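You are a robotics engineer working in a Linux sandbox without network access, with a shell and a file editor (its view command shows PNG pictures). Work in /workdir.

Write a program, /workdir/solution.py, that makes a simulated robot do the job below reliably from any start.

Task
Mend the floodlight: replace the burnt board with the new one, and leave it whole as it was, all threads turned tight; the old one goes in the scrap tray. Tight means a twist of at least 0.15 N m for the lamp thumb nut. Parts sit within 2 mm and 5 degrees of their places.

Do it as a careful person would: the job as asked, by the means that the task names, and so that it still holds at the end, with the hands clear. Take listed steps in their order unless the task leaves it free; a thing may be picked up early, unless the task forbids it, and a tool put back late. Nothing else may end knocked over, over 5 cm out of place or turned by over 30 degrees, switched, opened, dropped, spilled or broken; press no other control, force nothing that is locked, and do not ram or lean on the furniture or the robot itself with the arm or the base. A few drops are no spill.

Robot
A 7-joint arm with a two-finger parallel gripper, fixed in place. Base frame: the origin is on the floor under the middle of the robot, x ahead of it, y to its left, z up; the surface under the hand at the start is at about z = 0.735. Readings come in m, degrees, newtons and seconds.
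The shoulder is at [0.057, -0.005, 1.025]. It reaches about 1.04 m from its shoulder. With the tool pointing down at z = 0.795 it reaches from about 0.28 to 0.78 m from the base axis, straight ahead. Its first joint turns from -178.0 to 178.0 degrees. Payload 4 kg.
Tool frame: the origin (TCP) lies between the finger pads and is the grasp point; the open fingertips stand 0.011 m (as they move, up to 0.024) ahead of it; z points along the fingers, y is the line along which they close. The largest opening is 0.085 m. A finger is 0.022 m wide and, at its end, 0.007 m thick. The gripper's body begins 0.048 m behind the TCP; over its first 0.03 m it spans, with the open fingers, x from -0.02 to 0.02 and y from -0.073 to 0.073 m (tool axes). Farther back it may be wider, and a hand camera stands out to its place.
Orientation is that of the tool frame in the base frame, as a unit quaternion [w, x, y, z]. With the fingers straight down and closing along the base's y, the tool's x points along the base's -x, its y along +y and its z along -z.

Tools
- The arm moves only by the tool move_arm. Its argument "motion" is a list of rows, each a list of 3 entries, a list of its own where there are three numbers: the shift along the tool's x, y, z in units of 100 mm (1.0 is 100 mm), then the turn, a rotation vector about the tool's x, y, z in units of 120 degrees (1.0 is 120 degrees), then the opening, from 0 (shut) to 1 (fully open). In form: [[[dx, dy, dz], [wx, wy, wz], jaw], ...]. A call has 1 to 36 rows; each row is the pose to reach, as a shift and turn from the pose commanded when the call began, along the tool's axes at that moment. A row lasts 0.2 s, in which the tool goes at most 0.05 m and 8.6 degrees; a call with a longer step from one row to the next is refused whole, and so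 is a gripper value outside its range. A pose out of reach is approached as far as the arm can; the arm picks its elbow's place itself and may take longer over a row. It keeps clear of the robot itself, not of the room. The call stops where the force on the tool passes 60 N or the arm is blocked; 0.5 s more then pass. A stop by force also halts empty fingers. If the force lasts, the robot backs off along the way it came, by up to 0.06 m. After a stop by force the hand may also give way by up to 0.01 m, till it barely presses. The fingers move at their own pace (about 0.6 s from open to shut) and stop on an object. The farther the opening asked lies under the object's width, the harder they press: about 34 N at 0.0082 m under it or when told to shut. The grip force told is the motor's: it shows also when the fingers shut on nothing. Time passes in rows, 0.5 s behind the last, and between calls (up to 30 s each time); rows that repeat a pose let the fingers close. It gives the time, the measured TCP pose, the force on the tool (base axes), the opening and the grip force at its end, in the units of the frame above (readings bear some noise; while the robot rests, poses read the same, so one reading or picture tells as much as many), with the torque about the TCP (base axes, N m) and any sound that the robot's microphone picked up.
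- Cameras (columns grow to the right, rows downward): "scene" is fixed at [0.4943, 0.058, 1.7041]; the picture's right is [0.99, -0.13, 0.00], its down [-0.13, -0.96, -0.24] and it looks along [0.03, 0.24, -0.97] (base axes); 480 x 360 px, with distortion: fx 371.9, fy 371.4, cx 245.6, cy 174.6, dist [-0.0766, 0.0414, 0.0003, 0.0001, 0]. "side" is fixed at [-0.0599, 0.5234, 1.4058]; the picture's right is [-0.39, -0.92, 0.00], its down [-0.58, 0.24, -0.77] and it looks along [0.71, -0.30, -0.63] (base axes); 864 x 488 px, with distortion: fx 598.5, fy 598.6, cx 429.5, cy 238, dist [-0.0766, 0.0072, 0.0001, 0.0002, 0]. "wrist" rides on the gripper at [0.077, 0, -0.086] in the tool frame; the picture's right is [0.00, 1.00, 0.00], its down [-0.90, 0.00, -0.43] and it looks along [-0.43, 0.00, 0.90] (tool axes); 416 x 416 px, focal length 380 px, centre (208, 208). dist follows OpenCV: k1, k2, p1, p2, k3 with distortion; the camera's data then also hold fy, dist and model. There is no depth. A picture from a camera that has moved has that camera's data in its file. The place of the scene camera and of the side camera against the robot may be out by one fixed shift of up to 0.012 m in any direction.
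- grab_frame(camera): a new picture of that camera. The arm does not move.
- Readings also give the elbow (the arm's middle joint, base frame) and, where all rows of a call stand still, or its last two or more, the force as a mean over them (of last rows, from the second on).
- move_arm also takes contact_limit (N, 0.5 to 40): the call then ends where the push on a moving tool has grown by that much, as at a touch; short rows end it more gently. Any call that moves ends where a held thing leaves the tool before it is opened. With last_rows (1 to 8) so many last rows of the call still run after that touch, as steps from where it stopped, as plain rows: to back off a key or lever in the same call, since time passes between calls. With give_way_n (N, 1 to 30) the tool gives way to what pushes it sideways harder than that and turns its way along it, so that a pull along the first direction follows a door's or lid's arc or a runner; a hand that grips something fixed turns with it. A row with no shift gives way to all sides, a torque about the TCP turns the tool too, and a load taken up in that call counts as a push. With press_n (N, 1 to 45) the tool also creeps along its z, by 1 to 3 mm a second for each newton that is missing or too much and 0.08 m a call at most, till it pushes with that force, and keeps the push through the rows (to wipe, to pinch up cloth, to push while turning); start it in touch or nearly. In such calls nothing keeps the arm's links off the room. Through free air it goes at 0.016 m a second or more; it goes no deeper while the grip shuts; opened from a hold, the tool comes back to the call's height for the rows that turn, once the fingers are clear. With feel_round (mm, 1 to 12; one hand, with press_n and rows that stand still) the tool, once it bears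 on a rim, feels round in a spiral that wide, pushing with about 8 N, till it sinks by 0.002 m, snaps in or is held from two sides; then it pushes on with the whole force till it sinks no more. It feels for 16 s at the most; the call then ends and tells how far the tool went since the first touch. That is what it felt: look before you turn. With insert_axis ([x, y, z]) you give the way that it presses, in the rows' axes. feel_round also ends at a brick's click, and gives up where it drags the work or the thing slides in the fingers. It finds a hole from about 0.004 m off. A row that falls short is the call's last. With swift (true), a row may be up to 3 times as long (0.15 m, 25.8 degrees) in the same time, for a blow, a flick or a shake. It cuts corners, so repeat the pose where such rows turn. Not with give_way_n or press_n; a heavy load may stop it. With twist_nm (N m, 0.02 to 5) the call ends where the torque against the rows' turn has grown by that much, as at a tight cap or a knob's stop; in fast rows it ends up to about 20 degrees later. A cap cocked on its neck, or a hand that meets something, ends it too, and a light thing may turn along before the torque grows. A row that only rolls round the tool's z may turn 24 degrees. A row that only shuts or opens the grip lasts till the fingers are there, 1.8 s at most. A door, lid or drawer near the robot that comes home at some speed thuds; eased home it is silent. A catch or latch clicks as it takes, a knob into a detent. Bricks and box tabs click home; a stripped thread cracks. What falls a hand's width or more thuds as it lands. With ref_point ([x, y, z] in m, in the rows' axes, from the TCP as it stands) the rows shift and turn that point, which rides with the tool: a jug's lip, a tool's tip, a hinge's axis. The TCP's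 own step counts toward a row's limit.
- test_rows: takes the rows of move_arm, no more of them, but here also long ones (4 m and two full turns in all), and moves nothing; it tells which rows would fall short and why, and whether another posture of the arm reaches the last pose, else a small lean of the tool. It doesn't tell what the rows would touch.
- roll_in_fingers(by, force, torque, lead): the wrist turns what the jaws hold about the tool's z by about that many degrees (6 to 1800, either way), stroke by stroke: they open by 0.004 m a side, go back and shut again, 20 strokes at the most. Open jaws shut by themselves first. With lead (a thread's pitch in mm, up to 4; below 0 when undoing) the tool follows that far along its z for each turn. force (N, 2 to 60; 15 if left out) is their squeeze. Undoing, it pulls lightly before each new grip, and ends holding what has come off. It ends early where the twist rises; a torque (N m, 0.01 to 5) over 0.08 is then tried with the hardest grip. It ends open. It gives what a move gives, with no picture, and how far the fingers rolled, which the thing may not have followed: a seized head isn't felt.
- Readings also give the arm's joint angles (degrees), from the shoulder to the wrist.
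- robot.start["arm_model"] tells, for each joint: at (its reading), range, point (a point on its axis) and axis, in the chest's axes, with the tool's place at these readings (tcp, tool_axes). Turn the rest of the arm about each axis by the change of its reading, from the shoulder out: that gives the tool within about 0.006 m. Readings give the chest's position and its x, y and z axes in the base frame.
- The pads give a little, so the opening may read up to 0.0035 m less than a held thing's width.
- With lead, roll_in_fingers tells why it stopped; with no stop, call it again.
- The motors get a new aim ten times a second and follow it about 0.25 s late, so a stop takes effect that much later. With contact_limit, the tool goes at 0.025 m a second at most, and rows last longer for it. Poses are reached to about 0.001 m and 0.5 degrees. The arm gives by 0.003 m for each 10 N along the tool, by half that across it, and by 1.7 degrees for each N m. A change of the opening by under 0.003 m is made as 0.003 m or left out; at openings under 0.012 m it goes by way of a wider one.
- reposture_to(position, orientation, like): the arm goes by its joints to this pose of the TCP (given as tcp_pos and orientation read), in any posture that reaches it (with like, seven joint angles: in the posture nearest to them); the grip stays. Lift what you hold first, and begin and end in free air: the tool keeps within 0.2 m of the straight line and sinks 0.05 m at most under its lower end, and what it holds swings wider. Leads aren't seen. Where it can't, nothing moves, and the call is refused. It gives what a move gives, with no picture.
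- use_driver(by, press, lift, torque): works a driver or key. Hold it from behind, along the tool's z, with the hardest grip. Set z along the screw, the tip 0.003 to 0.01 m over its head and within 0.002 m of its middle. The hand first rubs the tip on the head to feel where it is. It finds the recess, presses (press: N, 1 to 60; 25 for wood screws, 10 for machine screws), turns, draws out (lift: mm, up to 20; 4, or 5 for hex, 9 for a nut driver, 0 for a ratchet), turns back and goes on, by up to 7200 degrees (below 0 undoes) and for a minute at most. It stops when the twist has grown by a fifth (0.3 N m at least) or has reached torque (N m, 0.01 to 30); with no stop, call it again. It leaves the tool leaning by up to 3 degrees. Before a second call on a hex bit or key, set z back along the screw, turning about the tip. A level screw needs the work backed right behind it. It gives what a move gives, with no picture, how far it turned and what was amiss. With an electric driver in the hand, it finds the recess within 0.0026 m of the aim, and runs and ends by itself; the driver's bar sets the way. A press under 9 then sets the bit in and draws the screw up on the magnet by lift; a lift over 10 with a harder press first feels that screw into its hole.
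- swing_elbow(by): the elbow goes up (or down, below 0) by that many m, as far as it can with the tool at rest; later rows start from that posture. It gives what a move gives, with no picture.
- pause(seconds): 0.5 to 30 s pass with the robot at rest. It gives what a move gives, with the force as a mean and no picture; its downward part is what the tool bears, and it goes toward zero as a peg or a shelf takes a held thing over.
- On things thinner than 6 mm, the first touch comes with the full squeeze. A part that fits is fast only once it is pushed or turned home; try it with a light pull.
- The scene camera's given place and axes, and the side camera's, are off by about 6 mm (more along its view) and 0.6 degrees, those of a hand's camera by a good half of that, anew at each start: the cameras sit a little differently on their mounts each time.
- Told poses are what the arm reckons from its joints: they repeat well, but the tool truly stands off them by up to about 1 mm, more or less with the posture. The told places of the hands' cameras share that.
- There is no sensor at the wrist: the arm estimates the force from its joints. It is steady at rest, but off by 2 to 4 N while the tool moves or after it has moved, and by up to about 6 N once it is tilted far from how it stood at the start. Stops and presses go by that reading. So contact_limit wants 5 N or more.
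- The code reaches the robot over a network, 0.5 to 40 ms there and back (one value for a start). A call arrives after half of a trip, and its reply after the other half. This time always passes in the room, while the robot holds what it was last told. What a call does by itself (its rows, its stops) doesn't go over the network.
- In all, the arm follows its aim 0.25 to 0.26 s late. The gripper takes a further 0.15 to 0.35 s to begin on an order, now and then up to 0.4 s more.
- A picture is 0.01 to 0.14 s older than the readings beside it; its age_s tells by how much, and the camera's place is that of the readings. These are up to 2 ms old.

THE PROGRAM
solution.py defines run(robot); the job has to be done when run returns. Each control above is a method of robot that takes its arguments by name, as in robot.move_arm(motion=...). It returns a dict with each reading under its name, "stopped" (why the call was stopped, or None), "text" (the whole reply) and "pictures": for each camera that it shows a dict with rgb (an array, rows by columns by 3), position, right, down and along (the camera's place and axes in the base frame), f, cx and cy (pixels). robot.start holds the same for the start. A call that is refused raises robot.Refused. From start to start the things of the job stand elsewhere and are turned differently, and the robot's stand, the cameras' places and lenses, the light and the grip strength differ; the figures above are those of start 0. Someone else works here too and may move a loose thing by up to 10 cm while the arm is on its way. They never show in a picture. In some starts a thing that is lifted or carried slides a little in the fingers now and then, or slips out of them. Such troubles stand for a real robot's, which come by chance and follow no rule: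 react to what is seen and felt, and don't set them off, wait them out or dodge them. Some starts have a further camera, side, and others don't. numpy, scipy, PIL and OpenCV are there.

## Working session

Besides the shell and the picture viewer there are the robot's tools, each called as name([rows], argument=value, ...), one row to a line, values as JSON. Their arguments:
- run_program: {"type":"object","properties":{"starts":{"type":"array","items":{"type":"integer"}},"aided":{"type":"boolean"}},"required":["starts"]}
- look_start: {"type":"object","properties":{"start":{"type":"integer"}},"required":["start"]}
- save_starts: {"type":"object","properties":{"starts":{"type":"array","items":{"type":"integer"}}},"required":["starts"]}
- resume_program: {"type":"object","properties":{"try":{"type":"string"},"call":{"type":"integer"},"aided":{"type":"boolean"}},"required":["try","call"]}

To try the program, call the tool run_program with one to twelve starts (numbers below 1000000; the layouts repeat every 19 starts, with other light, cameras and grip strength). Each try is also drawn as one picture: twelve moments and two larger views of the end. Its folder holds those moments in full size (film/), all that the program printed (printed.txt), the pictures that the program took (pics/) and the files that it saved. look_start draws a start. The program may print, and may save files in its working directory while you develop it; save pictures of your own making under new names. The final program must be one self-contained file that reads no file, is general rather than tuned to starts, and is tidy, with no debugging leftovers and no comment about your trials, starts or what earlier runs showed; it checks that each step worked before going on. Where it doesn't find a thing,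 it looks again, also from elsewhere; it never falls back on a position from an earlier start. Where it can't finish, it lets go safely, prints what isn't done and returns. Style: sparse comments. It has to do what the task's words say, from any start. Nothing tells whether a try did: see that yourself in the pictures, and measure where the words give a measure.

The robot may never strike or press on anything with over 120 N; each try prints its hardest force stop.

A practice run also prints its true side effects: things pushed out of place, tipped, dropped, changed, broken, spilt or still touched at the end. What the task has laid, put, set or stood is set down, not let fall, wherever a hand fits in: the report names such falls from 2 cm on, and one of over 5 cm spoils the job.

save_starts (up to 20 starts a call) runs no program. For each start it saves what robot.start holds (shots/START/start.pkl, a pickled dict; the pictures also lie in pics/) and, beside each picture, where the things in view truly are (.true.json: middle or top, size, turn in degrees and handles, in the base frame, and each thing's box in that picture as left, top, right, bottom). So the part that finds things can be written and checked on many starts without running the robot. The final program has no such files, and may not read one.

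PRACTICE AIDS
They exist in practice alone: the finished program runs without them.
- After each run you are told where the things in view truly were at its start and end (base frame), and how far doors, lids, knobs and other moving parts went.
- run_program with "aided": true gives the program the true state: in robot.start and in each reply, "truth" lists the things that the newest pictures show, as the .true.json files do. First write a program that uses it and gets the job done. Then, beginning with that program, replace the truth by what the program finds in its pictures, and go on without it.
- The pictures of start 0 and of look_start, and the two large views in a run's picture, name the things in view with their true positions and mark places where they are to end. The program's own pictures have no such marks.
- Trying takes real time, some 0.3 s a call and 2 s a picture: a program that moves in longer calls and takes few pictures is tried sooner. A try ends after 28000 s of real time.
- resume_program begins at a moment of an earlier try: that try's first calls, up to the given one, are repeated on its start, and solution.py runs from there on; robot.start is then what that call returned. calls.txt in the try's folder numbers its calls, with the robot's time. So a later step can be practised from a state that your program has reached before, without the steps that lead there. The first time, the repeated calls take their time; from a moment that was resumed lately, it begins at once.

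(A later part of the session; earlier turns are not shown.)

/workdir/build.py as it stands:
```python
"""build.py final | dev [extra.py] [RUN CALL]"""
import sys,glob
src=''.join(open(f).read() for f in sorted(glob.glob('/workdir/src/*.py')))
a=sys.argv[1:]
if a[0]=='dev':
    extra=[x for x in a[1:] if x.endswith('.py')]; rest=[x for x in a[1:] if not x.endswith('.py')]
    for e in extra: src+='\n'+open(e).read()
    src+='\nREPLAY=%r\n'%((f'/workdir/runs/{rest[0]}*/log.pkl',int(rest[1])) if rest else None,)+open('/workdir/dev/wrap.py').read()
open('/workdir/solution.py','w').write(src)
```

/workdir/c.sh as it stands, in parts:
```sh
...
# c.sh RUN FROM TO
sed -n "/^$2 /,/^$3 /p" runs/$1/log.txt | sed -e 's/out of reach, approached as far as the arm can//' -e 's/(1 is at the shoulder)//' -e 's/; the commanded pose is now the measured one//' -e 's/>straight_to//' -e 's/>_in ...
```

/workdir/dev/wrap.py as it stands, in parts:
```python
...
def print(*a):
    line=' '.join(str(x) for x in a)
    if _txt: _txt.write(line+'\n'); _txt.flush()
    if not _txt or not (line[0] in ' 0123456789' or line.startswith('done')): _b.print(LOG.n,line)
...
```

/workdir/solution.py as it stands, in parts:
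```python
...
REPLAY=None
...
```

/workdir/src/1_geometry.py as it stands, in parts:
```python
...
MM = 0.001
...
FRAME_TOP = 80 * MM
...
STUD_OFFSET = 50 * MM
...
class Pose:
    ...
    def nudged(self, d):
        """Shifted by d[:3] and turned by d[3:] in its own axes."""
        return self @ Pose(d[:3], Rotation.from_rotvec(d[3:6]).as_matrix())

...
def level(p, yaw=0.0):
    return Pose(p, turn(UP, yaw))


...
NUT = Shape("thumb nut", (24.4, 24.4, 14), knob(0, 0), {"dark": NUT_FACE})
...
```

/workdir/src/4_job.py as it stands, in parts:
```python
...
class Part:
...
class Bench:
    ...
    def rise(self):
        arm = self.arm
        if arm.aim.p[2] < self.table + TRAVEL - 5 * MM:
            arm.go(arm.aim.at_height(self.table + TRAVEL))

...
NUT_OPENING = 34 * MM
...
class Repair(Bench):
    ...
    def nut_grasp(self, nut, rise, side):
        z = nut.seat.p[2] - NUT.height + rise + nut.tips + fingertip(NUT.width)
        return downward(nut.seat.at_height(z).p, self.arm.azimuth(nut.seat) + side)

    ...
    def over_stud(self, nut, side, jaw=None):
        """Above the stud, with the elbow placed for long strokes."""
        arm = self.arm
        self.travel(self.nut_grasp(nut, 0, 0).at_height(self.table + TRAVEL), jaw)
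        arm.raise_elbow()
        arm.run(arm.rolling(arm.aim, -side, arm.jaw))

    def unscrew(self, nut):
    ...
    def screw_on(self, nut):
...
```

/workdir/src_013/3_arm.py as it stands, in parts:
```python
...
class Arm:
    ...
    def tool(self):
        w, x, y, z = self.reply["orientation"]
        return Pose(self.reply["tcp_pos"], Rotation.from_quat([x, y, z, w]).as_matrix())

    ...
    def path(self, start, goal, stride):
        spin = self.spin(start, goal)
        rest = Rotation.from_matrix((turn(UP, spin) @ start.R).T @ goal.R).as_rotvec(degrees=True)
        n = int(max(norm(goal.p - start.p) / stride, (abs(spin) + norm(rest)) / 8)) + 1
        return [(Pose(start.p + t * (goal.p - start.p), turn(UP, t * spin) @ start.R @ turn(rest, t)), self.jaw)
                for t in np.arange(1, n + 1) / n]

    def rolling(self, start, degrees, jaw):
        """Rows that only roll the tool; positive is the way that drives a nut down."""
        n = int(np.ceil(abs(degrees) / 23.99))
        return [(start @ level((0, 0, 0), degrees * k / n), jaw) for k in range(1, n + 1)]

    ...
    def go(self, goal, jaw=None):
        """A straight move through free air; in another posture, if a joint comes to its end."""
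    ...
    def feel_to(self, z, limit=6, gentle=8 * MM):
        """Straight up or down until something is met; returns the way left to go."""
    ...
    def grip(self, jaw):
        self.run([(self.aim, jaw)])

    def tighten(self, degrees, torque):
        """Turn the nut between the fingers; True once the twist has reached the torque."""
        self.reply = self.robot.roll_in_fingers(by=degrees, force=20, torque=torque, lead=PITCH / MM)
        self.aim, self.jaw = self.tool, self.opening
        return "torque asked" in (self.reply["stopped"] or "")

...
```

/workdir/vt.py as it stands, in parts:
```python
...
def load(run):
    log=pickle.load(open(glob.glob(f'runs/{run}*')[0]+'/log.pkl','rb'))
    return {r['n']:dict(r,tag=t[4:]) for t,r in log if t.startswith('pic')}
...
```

View /workdir/runs/017_start100/film.png

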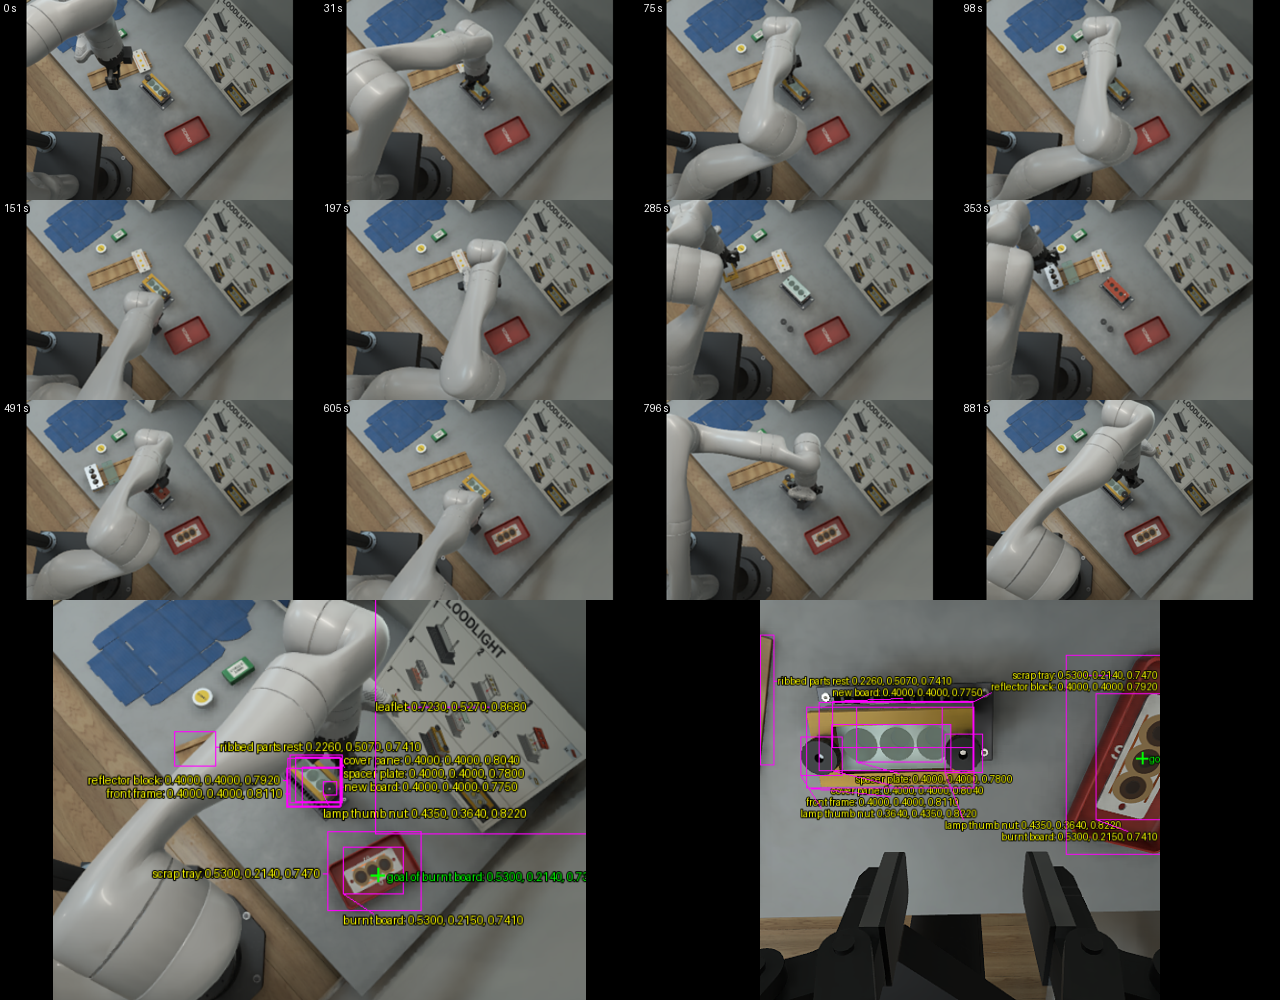

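```bash
cd /workdir; grep -h "tighten" runs/017*/log.txt | sed -e 's/ j [-0-9 ]*/ /' | cut -c1-260; python3 - <<'E'
import pickle
L=pickle.load(open('/workdir/runs/017_start61/log.pkl','rb'))
for l in L:
    if l[0]=='roll_in_fingers': print(l[1], l[2]['text'][:900]); print()
E
```

```text
342 screw_on>tighten t749.5 [364.1 435.8 840.8] F [0.0, 1.0, 3.0] w35.6/0 | the twist at the wrist rose to the torque asked for {'fingers rolled': 17.0, 'strokes': 2}
385 screw_on>tighten t877.1 [434.5 364.7 841.3] F [0.7, 0.7, 2.3] w36.9/0 | the twist at the wrist rose to the torque asked for {'fingers rolled': 2.0, 'strokes': 2}
298 screw_on>tighten t664.1 [399.5 470.3 840.2] F [-0.8, -0.2, 1.4] w36.7/0 | the twist at the wrist rose to the torque asked for {'fingers rolled': 11.0, 'strokes': 2}
340 screw_on>tighten t792.5 [469.4 399.1 841.5] F [0.9, 0.2, 1.3] w36.7/0 | the twist at the wrist rose to the torque asked for {'fingers rolled': 2.0, 'strokes': 2}
314 screw_on>tighten t693.9 [435.  434.3 840.6] F [-0.7, 1.8, -0.5] w35.9/0 | the twist at the wrist rose to the torque asked for {'fingers rolled': 150.0, 'strokes': 3}
357 screw_on>tighten t827.6 [505.6 364.  842.5] F [-0.5, 1.1, -0.2] w37.4/0 | the twist at the wrist rose to the torque asked for {'fingers rolled': 41.0, 'strokes': 2}
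299 screw_on>tighten t676.1 [505.  292.6 840.1] F [-0.4, -0.6, -1.2] w35.6/0 | the twist at the wrist rose to the torque asked for {'fingers rolled': 28.0, 'strokes': 2}
343 screw_on>tighten t805.6 [576.7 221.8 840.7] F [-2.7, 1.2, -0.6] w36.0/0 | it turns too hard, or the strokes slip, at about 0.29 N m {'fingers rolled': 150.0, 'strokes': 3}
344 screw_on>tighten t826.4 [576.2 221.7 840.9] F [-2.7, 0.2, -1.2] w36.0/0 | the twist at the wrist rose to the torque asked for {'fingers rolled': 2.0, 'strokes': 2}
301 screw_on>tighten t684.4 [505.5 293.3 840.4] F [-0.4, -1.3, 0.5] w36.9/0 | the twist at the wrist rose to the torque asked for {'fingers rolled': 2.0, 'strokes': 2}
343 screw_on>tighten t810.6 [575.2 222.2 840.5] F [-0.5, -0.5, 0.9] w36.9/0 | the twist at the wrist rose to the torque asked for {'fingers rolled': 2.0, 'strokes': 2}
308 screw_on>tighten t704.6 [435.  434.8 839.9] F [-1.9, -0.1, 1.9] w36.0/0 | the twist at the wrist rose to the torque asked for {'fingers rolled': 150.0, 'strokes': 3}
349 screw_on>tighten t841.6 [505.5 364.2 842.3] F [-2.7, -0.4, 1.5] w36.8/0 | the twist at the wrist rose to the torque asked for {'fingers rolled': 203.0, 'strokes': 4}
{'by': 400, 'force': 20, 'torque': 0.3, 'lead': 1.0} time: 704.6
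tcp_pos: [0.435, 0.4348, 0.8399]
orientation: [-0.003, -0.405, 0.914, 0.002]
contact_force: [-1.9, -0.1, 1.9]
mean force: [-1.96, -0.05, 1.9]
wrist_torque: [0.04, -0.02, -0.19]
grip_width: 0.036
finger_force: 0.1
joint angles: [59.3, 47.6, 19.9, 75.0, -17.3, 60.6, -169.0]
elbow: [0.224, 0.2652, 1.307]
chest position: [-0.0002, 0.0, 1.0248]
chest axes: [[1.0, 0.0, 0.0], [0.0, 1.0, 0.0], [0.0, 0.0, 1.0]]
fingers rolled: 150.0
strokes: 3
stopped: the twist at the wrist rose to the torque asked for

{'by': 400, 'force': 20, 'torque': 0.3, 'lead': 1.0} time: 841.6
tcp_pos: [0.5055, 0.3642, 0.8423]
orientation: [0.001, 0.999, -0.043, -0.004]
contact_force: [-2.7, -0.4, 1.5]
mean force: [-2.74, -0.38, 1.42]
wrist_torque: [-0.02, -0.43, 0.0]
grip_width: 0.0368
finger_force: 0.1
joint angles: [33.6, 47.6, -10.6, 73.5, 8.8, 60.1, -50.1]
elbow: [0.3212, 0.167, 1.3089]
chest position: [-0.0002, 0.0, 1.0248]
chest axes: [[1.0, 0.0, 0.0], [0.0, 1.0, 0.0], [0.0, 0.0, 1.0]]
fingers rolled: 203.0
strokes: 4
stopped: the twist at the wrist rose to the torque asked for
```

```bash
cd /workdir; ls dev; ls runs | head -30; grep -l "twist_nm" dev/* runs/*/solution.py | head; cat dev/flip.py; for r in runs/00[1-6]*; do echo == $r; grep -i -m6 "torque\|twist" $r/printed.txt | cut -c1-200; done
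```

```text
base.py
e1.py
e2.py
e3.py
e4.py
e5.py
flip.py
inject.py
only_survey.py
plan.json
wrap.py
002_start1
003_start1
004_start1
005_start1
006_start1
007_start0
007_start17
007_start3
007_start9
008_start1
008_start17
008_start3
009_start0
009_start17
009_start2
009_start3
009_start4
009_start5
009_start6
009_start7
010_start10
010_start11
010_start12
010_start13
010_start14
010_start15
010_start16
010_start18
010_start2
010_start6
dev/e4.py
runs/005_start1/solution.py
# ======== flip experiment
def _qt(self, middle, yaw, xz, leans, rise):
    arm=self.arm
    grip=Pose([xz[0]*MM,0,fingertip(NUT.width)+xz[1]*MM]).inv()
    start,end=(downward(middle,yaw).nudged([0,0,0,0,np.radians(l),0])@grip for l in leans)
    end=end.moved(UP*rise)
    self.travel(start.moved(UP*25*MM),NUT_OPENING)
    print('left',arm.feel_to(start.p[2],8,4*MM))
    self.eye.look()
    arm.grip(0)
    arm.go(start.moved(UP*25*MM)); arm.go(end.moved(UP*15*MM))
    self.eye.look()
    print('left',arm.feel_to(end.p[2]-2*MM,6,8*MM))
    arm.grip(NUT_OPENING)
    self.eye.look()
    self.rise()
def run(robot):
    import vt
    J=Repair(robot); T=vt.Try('014_start59'); arm=J.arm
    J.lamp=T.lamp; J.table=T.lamp.p[2]-FRAME_TOP; J.eye.error=T.err; J.eye.cast=T.cast
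    robot.n=robot.upto; robot.log+=robot.replay[1:robot.upto+1]
    arm.reply=robot.replay[robot.upto-1][2]; arm.aim=arm.tool
    p=np.array([.3141,.2445,J.table+4.75*MM]); yaw=J.lamp.yaw+180
    _qt(J,p,yaw,(3,-1.4),(-20,60),8.1*MM)
    for h,a in ((TRAVEL,0),(70*MM,0),(TRAVEL,90),(OVERVIEW,130)): J.look_at(p,h,yaw+a)
    J.travel(downward(p+UP*60*MM,yaw),NUT_OPENING); J.eye.look()
    _qt(J,p+UP*7.45*MM,yaw,(-4,-4),(-30,60),-2.95*MM)
    J.look_at(p,TRAVEL,yaw)
import sys; sys.path.insert(0,'/workdir')
== runs/002_start1
wrist_torque: [-0.16, 0.26, 0.09]
dict_keys(['stopped', 'text', 'time', 'tcp_pos', 'orientation', 'contact_force', 'wrist_torque', 'grip_width', 'finger_force', 'joint angles', 'elbow', "joints allow a turn about the tool's z of", 'ch
== runs/003_start1
wrist_torque: [0.13, 0.09, 0.01]
wrist_torque: [0.1, -0.02, 0.14]
wrist_torque: [-0.06, 0.17, 0.16]
wrist_torque: [-0.04, 0.29, 0.25]
wrist_torque: [-0.17, -0.08, 0.22]
wrist_torque: [-0.16, -0.06, 0.13]
== runs/004_start1
== runs/005_start1
110 RIF 664.2 [0.5407, 0.3286, 0.8452] e [-0.4 -0.3  1.1] [-0.  -0.1 -5.6] F [1.4, 2.0, 1.4] T [-0.38, 0.36, 0.04] w 0.0371 0.0 j [6, 67, -72, 71, 63, 82, 51] the twist at the wrist rose to the torque
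wrist_torque: [-0.38, 0.36, 0.04]
stopped: the twist at the wrist rose to the torque asked for
wrist_torque: [-0.14, 0.02, 0.09]
wrist_torque: [-0.14, 0.04, 0.08]
== runs/006_start1
wrist_torque: [-0.08, 0.02, 0.13]
```

```bash
cd /workdir; cat > dev/torque.py <<'E'
def _probe(J,robot,nut):
    arm=J.arm
    def yaws():
        r=robot.robot.grab_frame(camera='wrist')
        return [(t.get('turned',t.get('turn')),np.round(t.get('middle'),4).tolist()) for t in r['truth'] if 'nut' in str(t.get('name',t))]
    J.over_stud(nut,0,NUT_OPENING)
    arm.feel_to(J.nut_grasp(nut,0,0).p[2],8,4*MM)
    base=arm.aim
    for jaw in (NUT_OPENING,0):
        arm.run([(base,arm.jaw)]*2); arm.grip(jaw); arm.run([(base,jaw)]*4)
        out=[]
        for a in [0,1,2,3,4,6,8,10,8,6,4,2,0,-2,-4,-6,-9,-12,-16,-20,-28,-36,-48,-60,-80,-100]:
            arm.run([(base@level((0,0,0),a),jaw)]*4)
            out.append((a,arm.reply['wrist_torque'][2]))
            if jaw==0 and a in (0,10,-6,-20,-60,-100): print('true',a,yaws())
        print('jaw',jaw,out)
        arm.grip(NUT_OPENING); arm.run(arm.rolling(arm.aim,100,NUT_OPENING))
    J.rise()
_run0=run
def run(robot):
    import vt
    J=Repair(robot); T=vt.Try(REPLAY[0].split('/')[3].rstrip('*')); arm=J.arm
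    J.lamp=T.lamp; J.table=T.lamp.p[2]-FRAME_TOP; J.eye.error=T.err; J.eye.cast=T.cast
    robot.n=robot.upto; robot.log+=robot.replay[1:robot.upto+1]
    k=robot.upto
    while robot.replay[k][0]=='grab_frame': k-=1
    arm.reply=robot.replay[k][2]; arm.aim=arm.tool; arm.jaw=arm.opening
    seats = [J.lamp.nudged([x, 0, NUT.height, 0, 0, 0]) for x in (STUD_OFFSET, -STUD_OFFSET)]
    for s in seats: _probe(J,robot,Part(NUT,s,s,2*MM))
import sys; sys.path.insert(0,'/workdir')
E
tail -4 runs/017_start101/calls.txt | cut -c1-200; tail -5 runs/017_start101/log.txt | cut -c1-120; python3 build.py dev dev/torque.py 017_start101 345; python3 - <<'E'
import json,glob
f=sorted(glob.glob('/workdir/shots/*/pics/*wrist.true.json'))[0]; print(open(f).read()[:600])
E
```

```text
342 793.8 s move_arm
343 793.8 s grab_frame
344 794.9 s move_arm
345 796.4 s move_arm
      fit thumb nut [469.8 399.4 828.8] y135.0 t0.0 e0.95 c1.00 v1.00
done: screw the thumb nut tight
The floodlight is mended.
344 withdraw>grip t794.9 [470.1 399.6 870.2] F [-0.4, 0.0, 0.9] w41.9/0 j 19 55 -53 72 43 73 -28  
345 withdraw>go t796.4 [469.9 399.6 985. ] F [0.3, -0.9, 0.3] w41.9/0 j 21 49 -57 60 39 87 -23  
{"time_s": 0.0, "things": [{"name": "new board", "centre": [0.463, 0.49, 0.749], "size": [0.116, 0.052, 0.003], "yaw": -43.0, "tilt": 0, "foot_top_z": [0.747, 0.75]}, {"name": "spacer plate", "centre": [0.541, 0.258, 0.78], "size": [0.116, 0.048, 0.007], "yaw": -45.0, "tilt": 0, "foot_top_z": [0.776, 0.783], "box": [299, 134, 371, 213]}, {"name": "reflector block", "centre": [0.541, 0.258, 0.792], "size": [0.116, 0.054, 0.018], "yaw": -45.0, "tilt": 0, "foot_top_z": [0.783, 0.801], "box": [295, 134, 390, 222]}, {"name": "cover pane", "centre": [0.541, 0.258, 0.804], "size": [0.116, 0.05, 0.006
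```

```bash
cd /workdir; python3 - <<'E'
s=open('dev/torque.py').read()
s=s.replace("""        return [(t.get('turned',t.get('turn')),np.round(t.get('middle'),4).tolist()) for t in r['truth'] if 'nut' in str(t.get('name',t))]""",
"""        tr=r['truth']; tr=tr['things'] if isinstance(tr,dict) else tr
        return [(t['yaw'],t['centre']) for t in tr if 'nut' in t['name']]""")
s=s.replace("print('true',a,yaws())","print('true',a,yaws(),round(arm.tool.yaw,1))")
open('dev/torque.py','w').write(s)
E
python3 build.py dev dev/torque.py 017_start101 345
```

```text
(no output)
```

resume_program(try="runs/017_start101", call=345, aided=true)

```text
start 101: the program ran to its end; ended at 972 s after 146 calls; force stops 0; side effects: none; picture: runs/018_start101/film.png
truly, at the start (base frame, m): new board middle [0.433, 0.581, 0.749], turned -62.0 degrees; spacer plate middle [0.435, 0.435, 0.78], turned -45.0 degrees; reflector block middle [0.435, 0.435, 0.792], turned -45.0 degrees; cover pane middle [0.435, 0.435, 0.804], turned -45.0 degrees; front frame middle [0.435, 0.435, 0.811], turned -45.0 degrees; lamp thumb nut middle [0.4, 0.47, 0.822], turned -45.0 degrees; lamp thumb nut middle [0.47, 0.4, 0.822], turned -45.0 degrees; burnt board middle [0.435, 0.435, 0.775], turned -45.0 degrees; scrap tray top [0.565, 0.373, 0.739], turned -23.0 degrees; ribbed parts rest middle [0.34, 0.532, 0.741], turned -62.0 degrees; scrap tray middle [0.565, 0.373, 0.747], turned -23.0 degrees
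truly, at the end (base frame, m): new board middle [0.435, 0.435, 0.775], turned -45.0 degrees; spacer plate middle [0.435, 0.435, 0.78], turned -45.0 degrees; reflector block middle [0.435, 0.435, 0.792], turned -45.0 degrees; cover pane middle [0.435, 0.435, 0.804], turned -45.0 degrees; front frame middle [0.436, 0.435, 0.811], turned -45.0 degrees; lamp thumb nut middle [0.4, 0.47, 0.822], turned 138.0 degrees; lamp thumb nut middle [0.47, 0.4, 0.822], turned 156.0 degrees; burnt board middle [0.565, 0.373, 0.741], turned -113.0 degrees; scrap tray top [0.565, 0.373, 0.739], turned -23.0 degrees; scrap tray middle [0.565, 0.373, 0.747], turned -23.0 degrees; ribbed parts rest middle [0.34, 0.532, 0.741], turned -62.0 degrees; leaflet middle [0.693, 0.608, 0.868], turned -39.0 degrees; o-ring tin middle [0.166, 0.647, 0.744], turned -37.0 degrees; spare cell case middle [0.244, 0.725, 0.744], turned -49.0 degrees
truly, parts that move: blue shipping box right side turns from 90 (shut) to 0 (open) degrees: 0 at the start, 0 to 0 on the way, 0 at the end; blue shipping box right back ear turns from 90 (shut) to 0 (open) degrees: 0 at the start, 0 to 0 on the way, 0 at the end; blue shipping box right front ear turns from 90 (shut) to 0 (open) degrees: -0 at the start, -0 to -0 on the way, -0 at the end; blue shipping box right lid wing turns from 90 (shut) to 0 (open) degrees: 0 at the start, 0 to 0 on the way, 0 at the end
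377 jaw 0.034 [(0, 0.21), (1, -0.06), (2, 0.12), (3, 0.13), (4, 0.11), (6, 0.03), (8, -0.11), (10, 0.13), (8, 0.07), (6, -0.02), (4, -0.15), (2, 0.01), (0, -0.1), (-2, -0.05), (-4, 0.01), (-6, 0.03), (-9, -0.05), (-12, 0.21), (-16, -0.27), (-20, 0.0), (-28, -0.04), (-36, -0.01), (-48, -0.07), (-60, 0.08), (-80, 0.13), (-100, -0.04)]
383 true 0 [(50.0, [0.4, 0.47, 0.822]), (48.0, [0.47, 0.4, 0.822])] 54.5
390 true 10 [(48.0, [0.4, 0.47, 0.822]), (48.0, [0.47, 0.4, 0.822])] 44.4
395 true 0 [(49.0, [0.4, 0.47, 0.822]), (48.0, [0.47, 0.4, 0.822])] 54.0
398 true -6 [(50.0, [0.4, 0.47, 0.822]), (48.0, [0.47, 0.4, 0.822])] 60.1
402 true -20 [(58.0, [0.4, 0.47, 0.822]), (48.0, [0.47, 0.4, 0.822])] 73.9
406 true -60 [(98.0, [0.4, 0.47, 0.822]), (48.0, [0.47, 0.4, 0.822])] 114.3
408 true -100 [(138.0, [0.4, 0.47, 0.822]), (48.0, [0.47, 0.4, 0.822])] 154.2
408 jaw 0 [(0, 0.08), (1, 0.21), (2, -0.01), (3, 0.17), (4, 0.37), (6, -0.05), (8, 0.24), (10, -0.02), (8, -0.11), (6, -0.36), (4, -0.21), (2, -0.04), (0, -0.06), (-2, 0.06), (-4, -0.05), (-6, 0.04), (-9, -0.02), (-12, 0.08), (-16, -0.08), (-20, -0.15), (-28, 0.07), (-36, 0.02), (-48, -0.15), (-60, -0.17), (-80, -0.04), (-100, 0.05)]
443 jaw 0.034 [(0, 0.12), (1, 0.02), (2, 0.03), (3, 0.09), (4, 0.1), (6, 0.05), (8, -0.09), (10, 0.05), (8, 0.04), (6, -0.11), (4, 0.15), (2, 0.08), (0, 0.01), (-2, -0.01), (-4, 0.12), (-6, -0.02), (-9, -0.03), (-12, -0.13), (-16, 0.21), (-20, 0.21), (-28, -0.07), (-36, 0.13), (-48, 0.12), (-60, 0.05), (-80, 0.13), (-100, 0.26)]
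449 true 0 [(138.0, [0.4, 0.47, 0.822]), (48.0, [0.47, 0.4, 0.822])] 44.3
456 true 10 [(138.0, [0.4, 0.47, 0.822]), (47.0, [0.47, 0.4, 0.822])] 34.6
461 true 0 [(138.0, [0.4, 0.47, 0.822]), (56.0, [0.47, 0.4, 0.822])] 44.2
464 true -6 [(138.0, [0.4, 0.47, 0.822]), (62.0, [0.47, 0.4, 0.822])] 50.2
468 true -20 [(138.0, [0.4, 0.47, 0.822]), (76.0, [0.47, 0.4, 0.822])] 64.2
472 true -60 [(138.0, [0.4, 0.47, 0.822]), (116.0, [0.47, 0.4, 0.822])] 104.5
474 true -100 [(138.0, [0.4, 0.47, 0.822]), (156.0, [0.47, 0.4, 0.822])] 144.3
474 jaw 0 [(0, -0.04), (1, 0.12), (2, 0.2), (3, 0.17), (4, 0.26), (6, 0.01), (8, 0.06), (10, 0.21), (8, -0.11), (6, -0.12), (4, -0.09), (2, 0.07), (0, 0.04), (-2, -0.38), (-4, -0.07), (-6, -0.08), (-9, -0.09), (-12, 0.06), (-16, -0.09), (-20, 0.1), (-28, -0.09), (-36, 0.13), (-48, 0.14), (-60, -0.18), (-80, 0.04), (-100, -0.05)]
```

```bash
cd /workdir; python3 - <<'E'
s=open('dev/torque.py').read()
a=s.index("    for jaw in (NUT_OPENING,0):"); b=s.index("    J.rise()\n_run0")
s=s[:a]+'''    arm.grip(0); arm.run(arm.rolling(arm.aim,-90,0)+arm.rolling(arm.aim,-90,0)[-1:]); print('loose',yaws())
    arm.grip(NUT_OPENING); arm.run(arm.rolling(arm.aim,90,NUT_OPENING))
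    for tq in (0.05,0.1,0.15,0.2,0.25,0.3,0.4,0.6):
        ok=arm.tighten(200,tq); print('tq',tq,ok,yaws(),arm.reply['stopped'],arm.reply['fingers rolled'])
        arm.go(base)
'''+s[b:]
open('dev/torque2.py','w').write(s)
E
python3 build.py dev dev/torque2.py 017_start101 345
```

```text
(no output)
```

resume_program(try="runs/017_start101", call=345, aided=true)

```text
start 101: the program ran to its end; ended at 1075 s after 66 calls; force stops 0; side effects: none; picture: runs/019_start101/film.png
truly, at the start (base frame, m): new board middle [0.433, 0.581, 0.749], turned -62.0 degrees; spacer plate middle [0.435, 0.435, 0.78], turned -45.0 degrees; reflector block middle [0.435, 0.435, 0.792], turned -45.0 degrees; cover pane middle [0.435, 0.435, 0.804], turned -45.0 degrees; front frame middle [0.435, 0.435, 0.811], turned -45.0 degrees; lamp thumb nut middle [0.4, 0.47, 0.822], turned -45.0 degrees; lamp thumb nut middle [0.47, 0.4, 0.822], turned -45.0 degrees; burnt board middle [0.435, 0.435, 0.775], turned -45.0 degrees; scrap tray top [0.565, 0.373, 0.739], turned -23.0 degrees; ribbed parts rest middle [0.34, 0.532, 0.741], turned -62.0 degrees; scrap tray middle [0.565, 0.373, 0.747], turned -23.0 degrees
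truly, at the end (base frame, m): new board middle [0.435, 0.435, 0.775], turned -45.0 degrees; spacer plate middle [0.435, 0.435, 0.78], turned -45.0 degrees; reflector block middle [0.435, 0.435, 0.792], turned -45.0 degrees; cover pane middle [0.435, 0.435, 0.804], turned -45.0 degrees; front frame middle [0.436, 0.435, 0.811], turned -45.0 degrees; lamp thumb nut middle [0.4, 0.47, 0.822], turned 34.0 degrees; lamp thumb nut middle [0.47, 0.4, 0.822], turned 36.0 degrees; burnt board middle [0.565, 0.373, 0.741], turned -113.0 degrees; scrap tray top [0.565, 0.373, 0.739], turned -23.0 degrees; scrap tray middle [0.565, 0.373, 0.747], turned -23.0 degrees; ribbed parts rest middle [0.34, 0.532, 0.741], turned -62.0 degrees; leaflet middle [0.693, 0.608, 0.868], turned -39.0 degrees; o-ring tin middle [0.166, 0.647, 0.744], turned -37.0 degrees; spare cell case middle [0.244, 0.725, 0.744], turned -49.0 degrees
truly, parts that move: blue shipping box right side turns from 90 (shut) to 0 (open) degrees: 0 at the start, 0 to 0 on the way, 0 at the end; blue shipping box right back ear turns from 90 (shut) to 0 (open) degrees: 0 at the start, 0 to 0 on the way, 0 at the end; blue shipping box right front ear turns from 90 (shut) to 0 (open) degrees: -0 at the start, -0 to -0 on the way, -0 at the end
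350 loose [(129.0, [0.4, 0.47, 0.822]), (48.0, [0.47, 0.4, 0.822])]
353 tq 0.05 True [(93.0, [0.4, 0.47, 0.822]), (48.0, [0.47, 0.4, 0.822])] the twist at the wrist rose to the torque asked for 26.0
355 tq 0.1 True [(83.0, [0.4, 0.47, 0.822]), (48.0, [0.47, 0.4, 0.822])] the twist at the wrist rose to the torque asked for 2.0
357 tq 0.15 True [(66.0, [0.4, 0.47, 0.822]), (48.0, [0.47, 0.4, 0.822])] the twist at the wrist rose to the torque asked for 2.0
359 tq 0.2 True [(62.0, [0.4, 0.47, 0.822]), (48.0, [0.47, 0.4, 0.822])] the twist at the wrist rose to the torque asked for 2.0
361 tq 0.25 True [(54.0, [0.4, 0.47, 0.822]), (48.0, [0.47, 0.4, 0.822])] the twist at the wrist rose to the torque asked for 2.0
363 tq 0.3 True [(58.0, [0.4, 0.47, 0.822]), (48.0, [0.47, 0.4, 0.822])] the twist at the wrist rose to the torque asked for 12.0
365 tq 0.4 True [(43.0, [0.4, 0.47, 0.822]), (48.0, [0.47, 0.4, 0.822])] the twist at the wrist rose to the torque asked for 33.0
367 tq 0.6 False [(34.0, [0.4, 0.47, 0.822]), (48.0, [0.47, 0.4, 0.822])] it turns too hard, or the strokes slip, at about 0.49 N m 140.0
374 loose [(34.0, [0.4, 0.47, 0.822]), (137.0, [0.47, 0.4, 0.822])]
377 tq 0.05 True [(34.0, [0.4, 0.47, 0.822]), (102.0, [0.47, 0.4, 0.822])] the twist at the wrist rose to the torque asked for 22.0
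379 tq 0.1 True [(34.0, [0.4, 0.47, 0.822]), (79.0, [0.47, 0.4, 0.822])] the twist at the wrist rose to the torque asked for 11.0
381 tq 0.15 True [(34.0, [0.4, 0.47, 0.822]), (68.0, [0.47, 0.4, 0.822])] the twist at the wrist rose to the torque asked for 2.0
383 tq 0.2 True [(34.0, [0.4, 0.47, 0.822]), (54.0, [0.47, 0.4, 0.822])] the twist at the wrist rose to the torque asked for 2.0
385 tq 0.25 True [(34.0, [0.4, 0.47, 0.822]), (54.0, [0.47, 0.4, 0.822])] the twist at the wrist rose to the torque asked for 2.0
387 tq 0.3 True [(34.0, [0.4, 0.47, 0.822]), (47.0, [0.47, 0.4, 0.822])] the twist at the wrist rose to the torque asked for 2.0
389 tq 0.4 False [(34.0, [0.4, 0.47, 0.822]), (37.0, [0.47, 0.4, 0.822])] None 200.0
391 tq 0.6 False [(34.0, [0.4, 0.47, 0.822]), (36.0, [0.47, 0.4, 0.822])] None 200.0
```

```bash
cd /workdir; grep -n -B3 -m1 "done: find" runs/017_start101/log.txt | cut -c1-140; grep -m3 "^2[0-9] " runs/017_start101/log.txt | cut -c1-100;  grep "^2[3-6] " runs/017_start101/log.txt | cut -c1-100; python3 - <<'E'
s=open('dev/torque2.py').read()
s=s.replace("    for s in seats: _probe(J,robot,Part(NUT,s,s,2*MM))\n","""    def yaws():
        r=robot.robot.grab_frame(camera='wrist')
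        tr=r['truth']; tr=tr['things'] if isinstance(tr,dict) else tr
        return [(t['yaw'],t['centre'],t['foot_top_z']) for t in tr if 'nut' in t['name']]
    _probe(J,robot,Part(NUT,seats[0],seats[0],2*MM))
    nut=Part(NUT,seats[1],seats[1],2*MM)
    J.unscrew(nut); print('off',yaws()); J.screw_on(nut); print('on again',yaws())
""").replace("(0.05,0.1,0.15,0.2,0.25,0.3,0.4,0.6)","(0.05,0.1,0.15,0.2,0.3,0.4)")
open('dev/torque3.py','w').write(s)
E
```

```text
41-      fit parts rest [525.9 631.2 746.8] y-151.8 t0.0 e0.33 c0.08 v0.47
42-      fit parts rest [507.1 621.5 746.8] y-151.7 t0.0 e0.31 c0.23 v0.53
43-      fit parts rest [496.6 615.6 746.8] y-151.9 t0.0 e0.40 c0.29 v0.56
44:done: find the things
20 look_at>travel>go t43.1 [281.9 586.7 984. ] F [-0.3, 0.1, -0.4] w84.8/0 j 67 48 -6 43 4 87 64  
21 PIC find_tray>looks_around>look_at
22 look_at>travel>go t50.7 [413.4 569.7 984.2] F [0.3, 0.9, 0.0] w84.8/0 j 57 59 -3 21 2 99 59  
23 PIC survey>look_at
24 over_stud>travel>go t54.4 [398.7 469.8 869.7] F [0.7, 0.7, 0.3] w34.0/0 j 59 45 9 71 -7 63 5  
25 unscrew>over_stud>raise_elbow t55.2 [398.7 470.  869.9] F [0.6, 0.6, 0.3] w34.0/0 j 59 45 9 71 -7
26 unscrew>over_stud t58.0 [398.9 470.6 869.6] F [1.4, 0.8, -0.2] w34.0/0 j 81 56 61 73 -48 77 -112 
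```

```bash
cd /workdir; python3 build.py dev dev/torque3.py 017_start101 23; grep -n "^2[1-4] " runs/017_start101/calls.txt
```

```text
21:21 43.1 s grab_frame
22:22 50.7 s move_arm
23:23 50.7 s grab_frame
24:24 54.4 s move_arm
```

resume_program(try="runs/017_start101", call=23, aided=true)

```text
start 101: the program ran to its end; ended at 375 s after 83 calls; force stops 0; side effects: none; picture: runs/020_start101/film.png
truly, at the start (base frame, m): new board middle [0.433, 0.581, 0.749], turned -62.0 degrees; spacer plate middle [0.435, 0.435, 0.78], turned -45.0 degrees; reflector block middle [0.435, 0.435, 0.792], turned -45.0 degrees; cover pane middle [0.435, 0.435, 0.804], turned -45.0 degrees; front frame middle [0.435, 0.435, 0.811], turned -45.0 degrees; lamp thumb nut middle [0.4, 0.47, 0.822], turned -45.0 degrees; lamp thumb nut middle [0.47, 0.4, 0.822], turned -45.0 degrees; burnt board middle [0.435, 0.435, 0.775], turned -45.0 degrees; scrap tray top [0.565, 0.373, 0.739], turned -23.0 degrees; ribbed parts rest middle [0.34, 0.532, 0.741], turned -62.0 degrees; scrap tray middle [0.565, 0.373, 0.747], turned -23.0 degrees
truly, at the end (base frame, m): new board middle [0.433, 0.581, 0.749], turned -62.0 degrees; spacer plate middle [0.435, 0.435, 0.78], turned -45.0 degrees; reflector block middle [0.435, 0.435, 0.792], turned -45.0 degrees; cover pane middle [0.435, 0.435, 0.804], turned -45.0 degrees; front frame middle [0.435, 0.435, 0.811], turned -45.0 degrees; lamp thumb nut middle [0.4, 0.47, 0.822], turned -99.0 degrees; lamp thumb nut middle [0.47, 0.4, 0.822], turned 48.0 degrees; burnt board middle [0.435, 0.435, 0.775], turned -45.0 degrees; scrap tray top [0.565, 0.373, 0.739], turned -23.0 degrees; scrap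 tray middle [0.565, 0.373, 0.747], turned -23.0 degrees; ribbed parts rest middle [0.34, 0.532, 0.741], turned -62.0 degrees; leaflet middle [0.693, 0.608, 0.868], turned -39.0 degrees; o-ring tin middle [0.166, 0.647, 0.744], turned -37.0 degrees; spare cell case middle [0.244, 0.725, 0.744], turned -49.0 degrees
truly, parts that move: blue shipping box right side turns from 90 (shut) to 0 (open) degrees: 0 at the start, 0 to 0 on the way, 0 at the end; blue shipping box right back ear turns from 90 (shut) to 0 (open) degrees: 0 at the start, 0 to 0 on the way, 0 at the end; blue shipping box right front ear turns from 90 (shut) to 0 (open) degrees: -0 at the start, -0 to -0 on the way, -0 at the end; blue shipping box right lid wing turns from 90 (shut) to 0 (open) degrees: 0 at the start, 0 to 0 on the way, 0 at the end
28 loose [(43.0, [0.4, 0.47, 0.822]), (-45.0, [0.47, 0.4, 0.822])]
31 tq 0.05 True [(-34.0, [0.4, 0.47, 0.822]), (-45.0, [0.47, 0.4, 0.822])] the twist at the wrist rose to the torque asked for 71.0
33 tq 0.1 True [(-64.0, [0.4, 0.47, 0.822]), (-45.0, [0.47, 0.4, 0.822])] the twist at the wrist rose to the torque asked for 28.0
35 tq 0.15 True [(-66.0, [0.4, 0.47, 0.822]), (-45.0, [0.47, 0.4, 0.822])] the twist at the wrist rose to the torque asked for 2.0
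37 tq 0.2 True [(-77.0, [0.4, 0.47, 0.822]), (-45.0, [0.47, 0.4, 0.822])] the twist at the wrist rose to the torque asked for 2.0
39 tq 0.3 True [(-95.0, [0.4, 0.47, 0.822]), (-45.0, [0.47, 0.4, 0.822])] the twist at the wrist rose to the torque asked for 2.0
41 tq 0.4 False [(-99.0, [0.4, 0.47, 0.822]), (-45.0, [0.47, 0.4, 0.822])] None 199.0
64 off [(-99.0, [0.4, 0.47, 0.822], [0.815, 0.829]), (100.0, [0.47, 0.399, 0.852], [0.845, 0.859])]
97 on again [(-99.0, [0.4, 0.47, 0.822], [0.815, 0.829]), (48.0, [0.47, 0.4, 0.822], [0.815, 0.829])]
```

```bash
cd /workdir; cat > dev/plan.json <<'E'
{"53":{"4":["far",6],"6":["far",35],"7":["far",40],"14":["up",30]},
 "56":{"13":["up",25],"14":["up",35]},
 "57":{"1":["up",30],"2":["far",120]},
 "58":{"13":["up",60],"14":["left",100]},
 "59":{"13":["left",60],"14":["up",45]},
 "61":{"1":["far",100],"2":["up",30],"13":["up",35],"14":["left",40]}}
E
python3 build.py dev dev/inject.py
```

```text
(no output)
```

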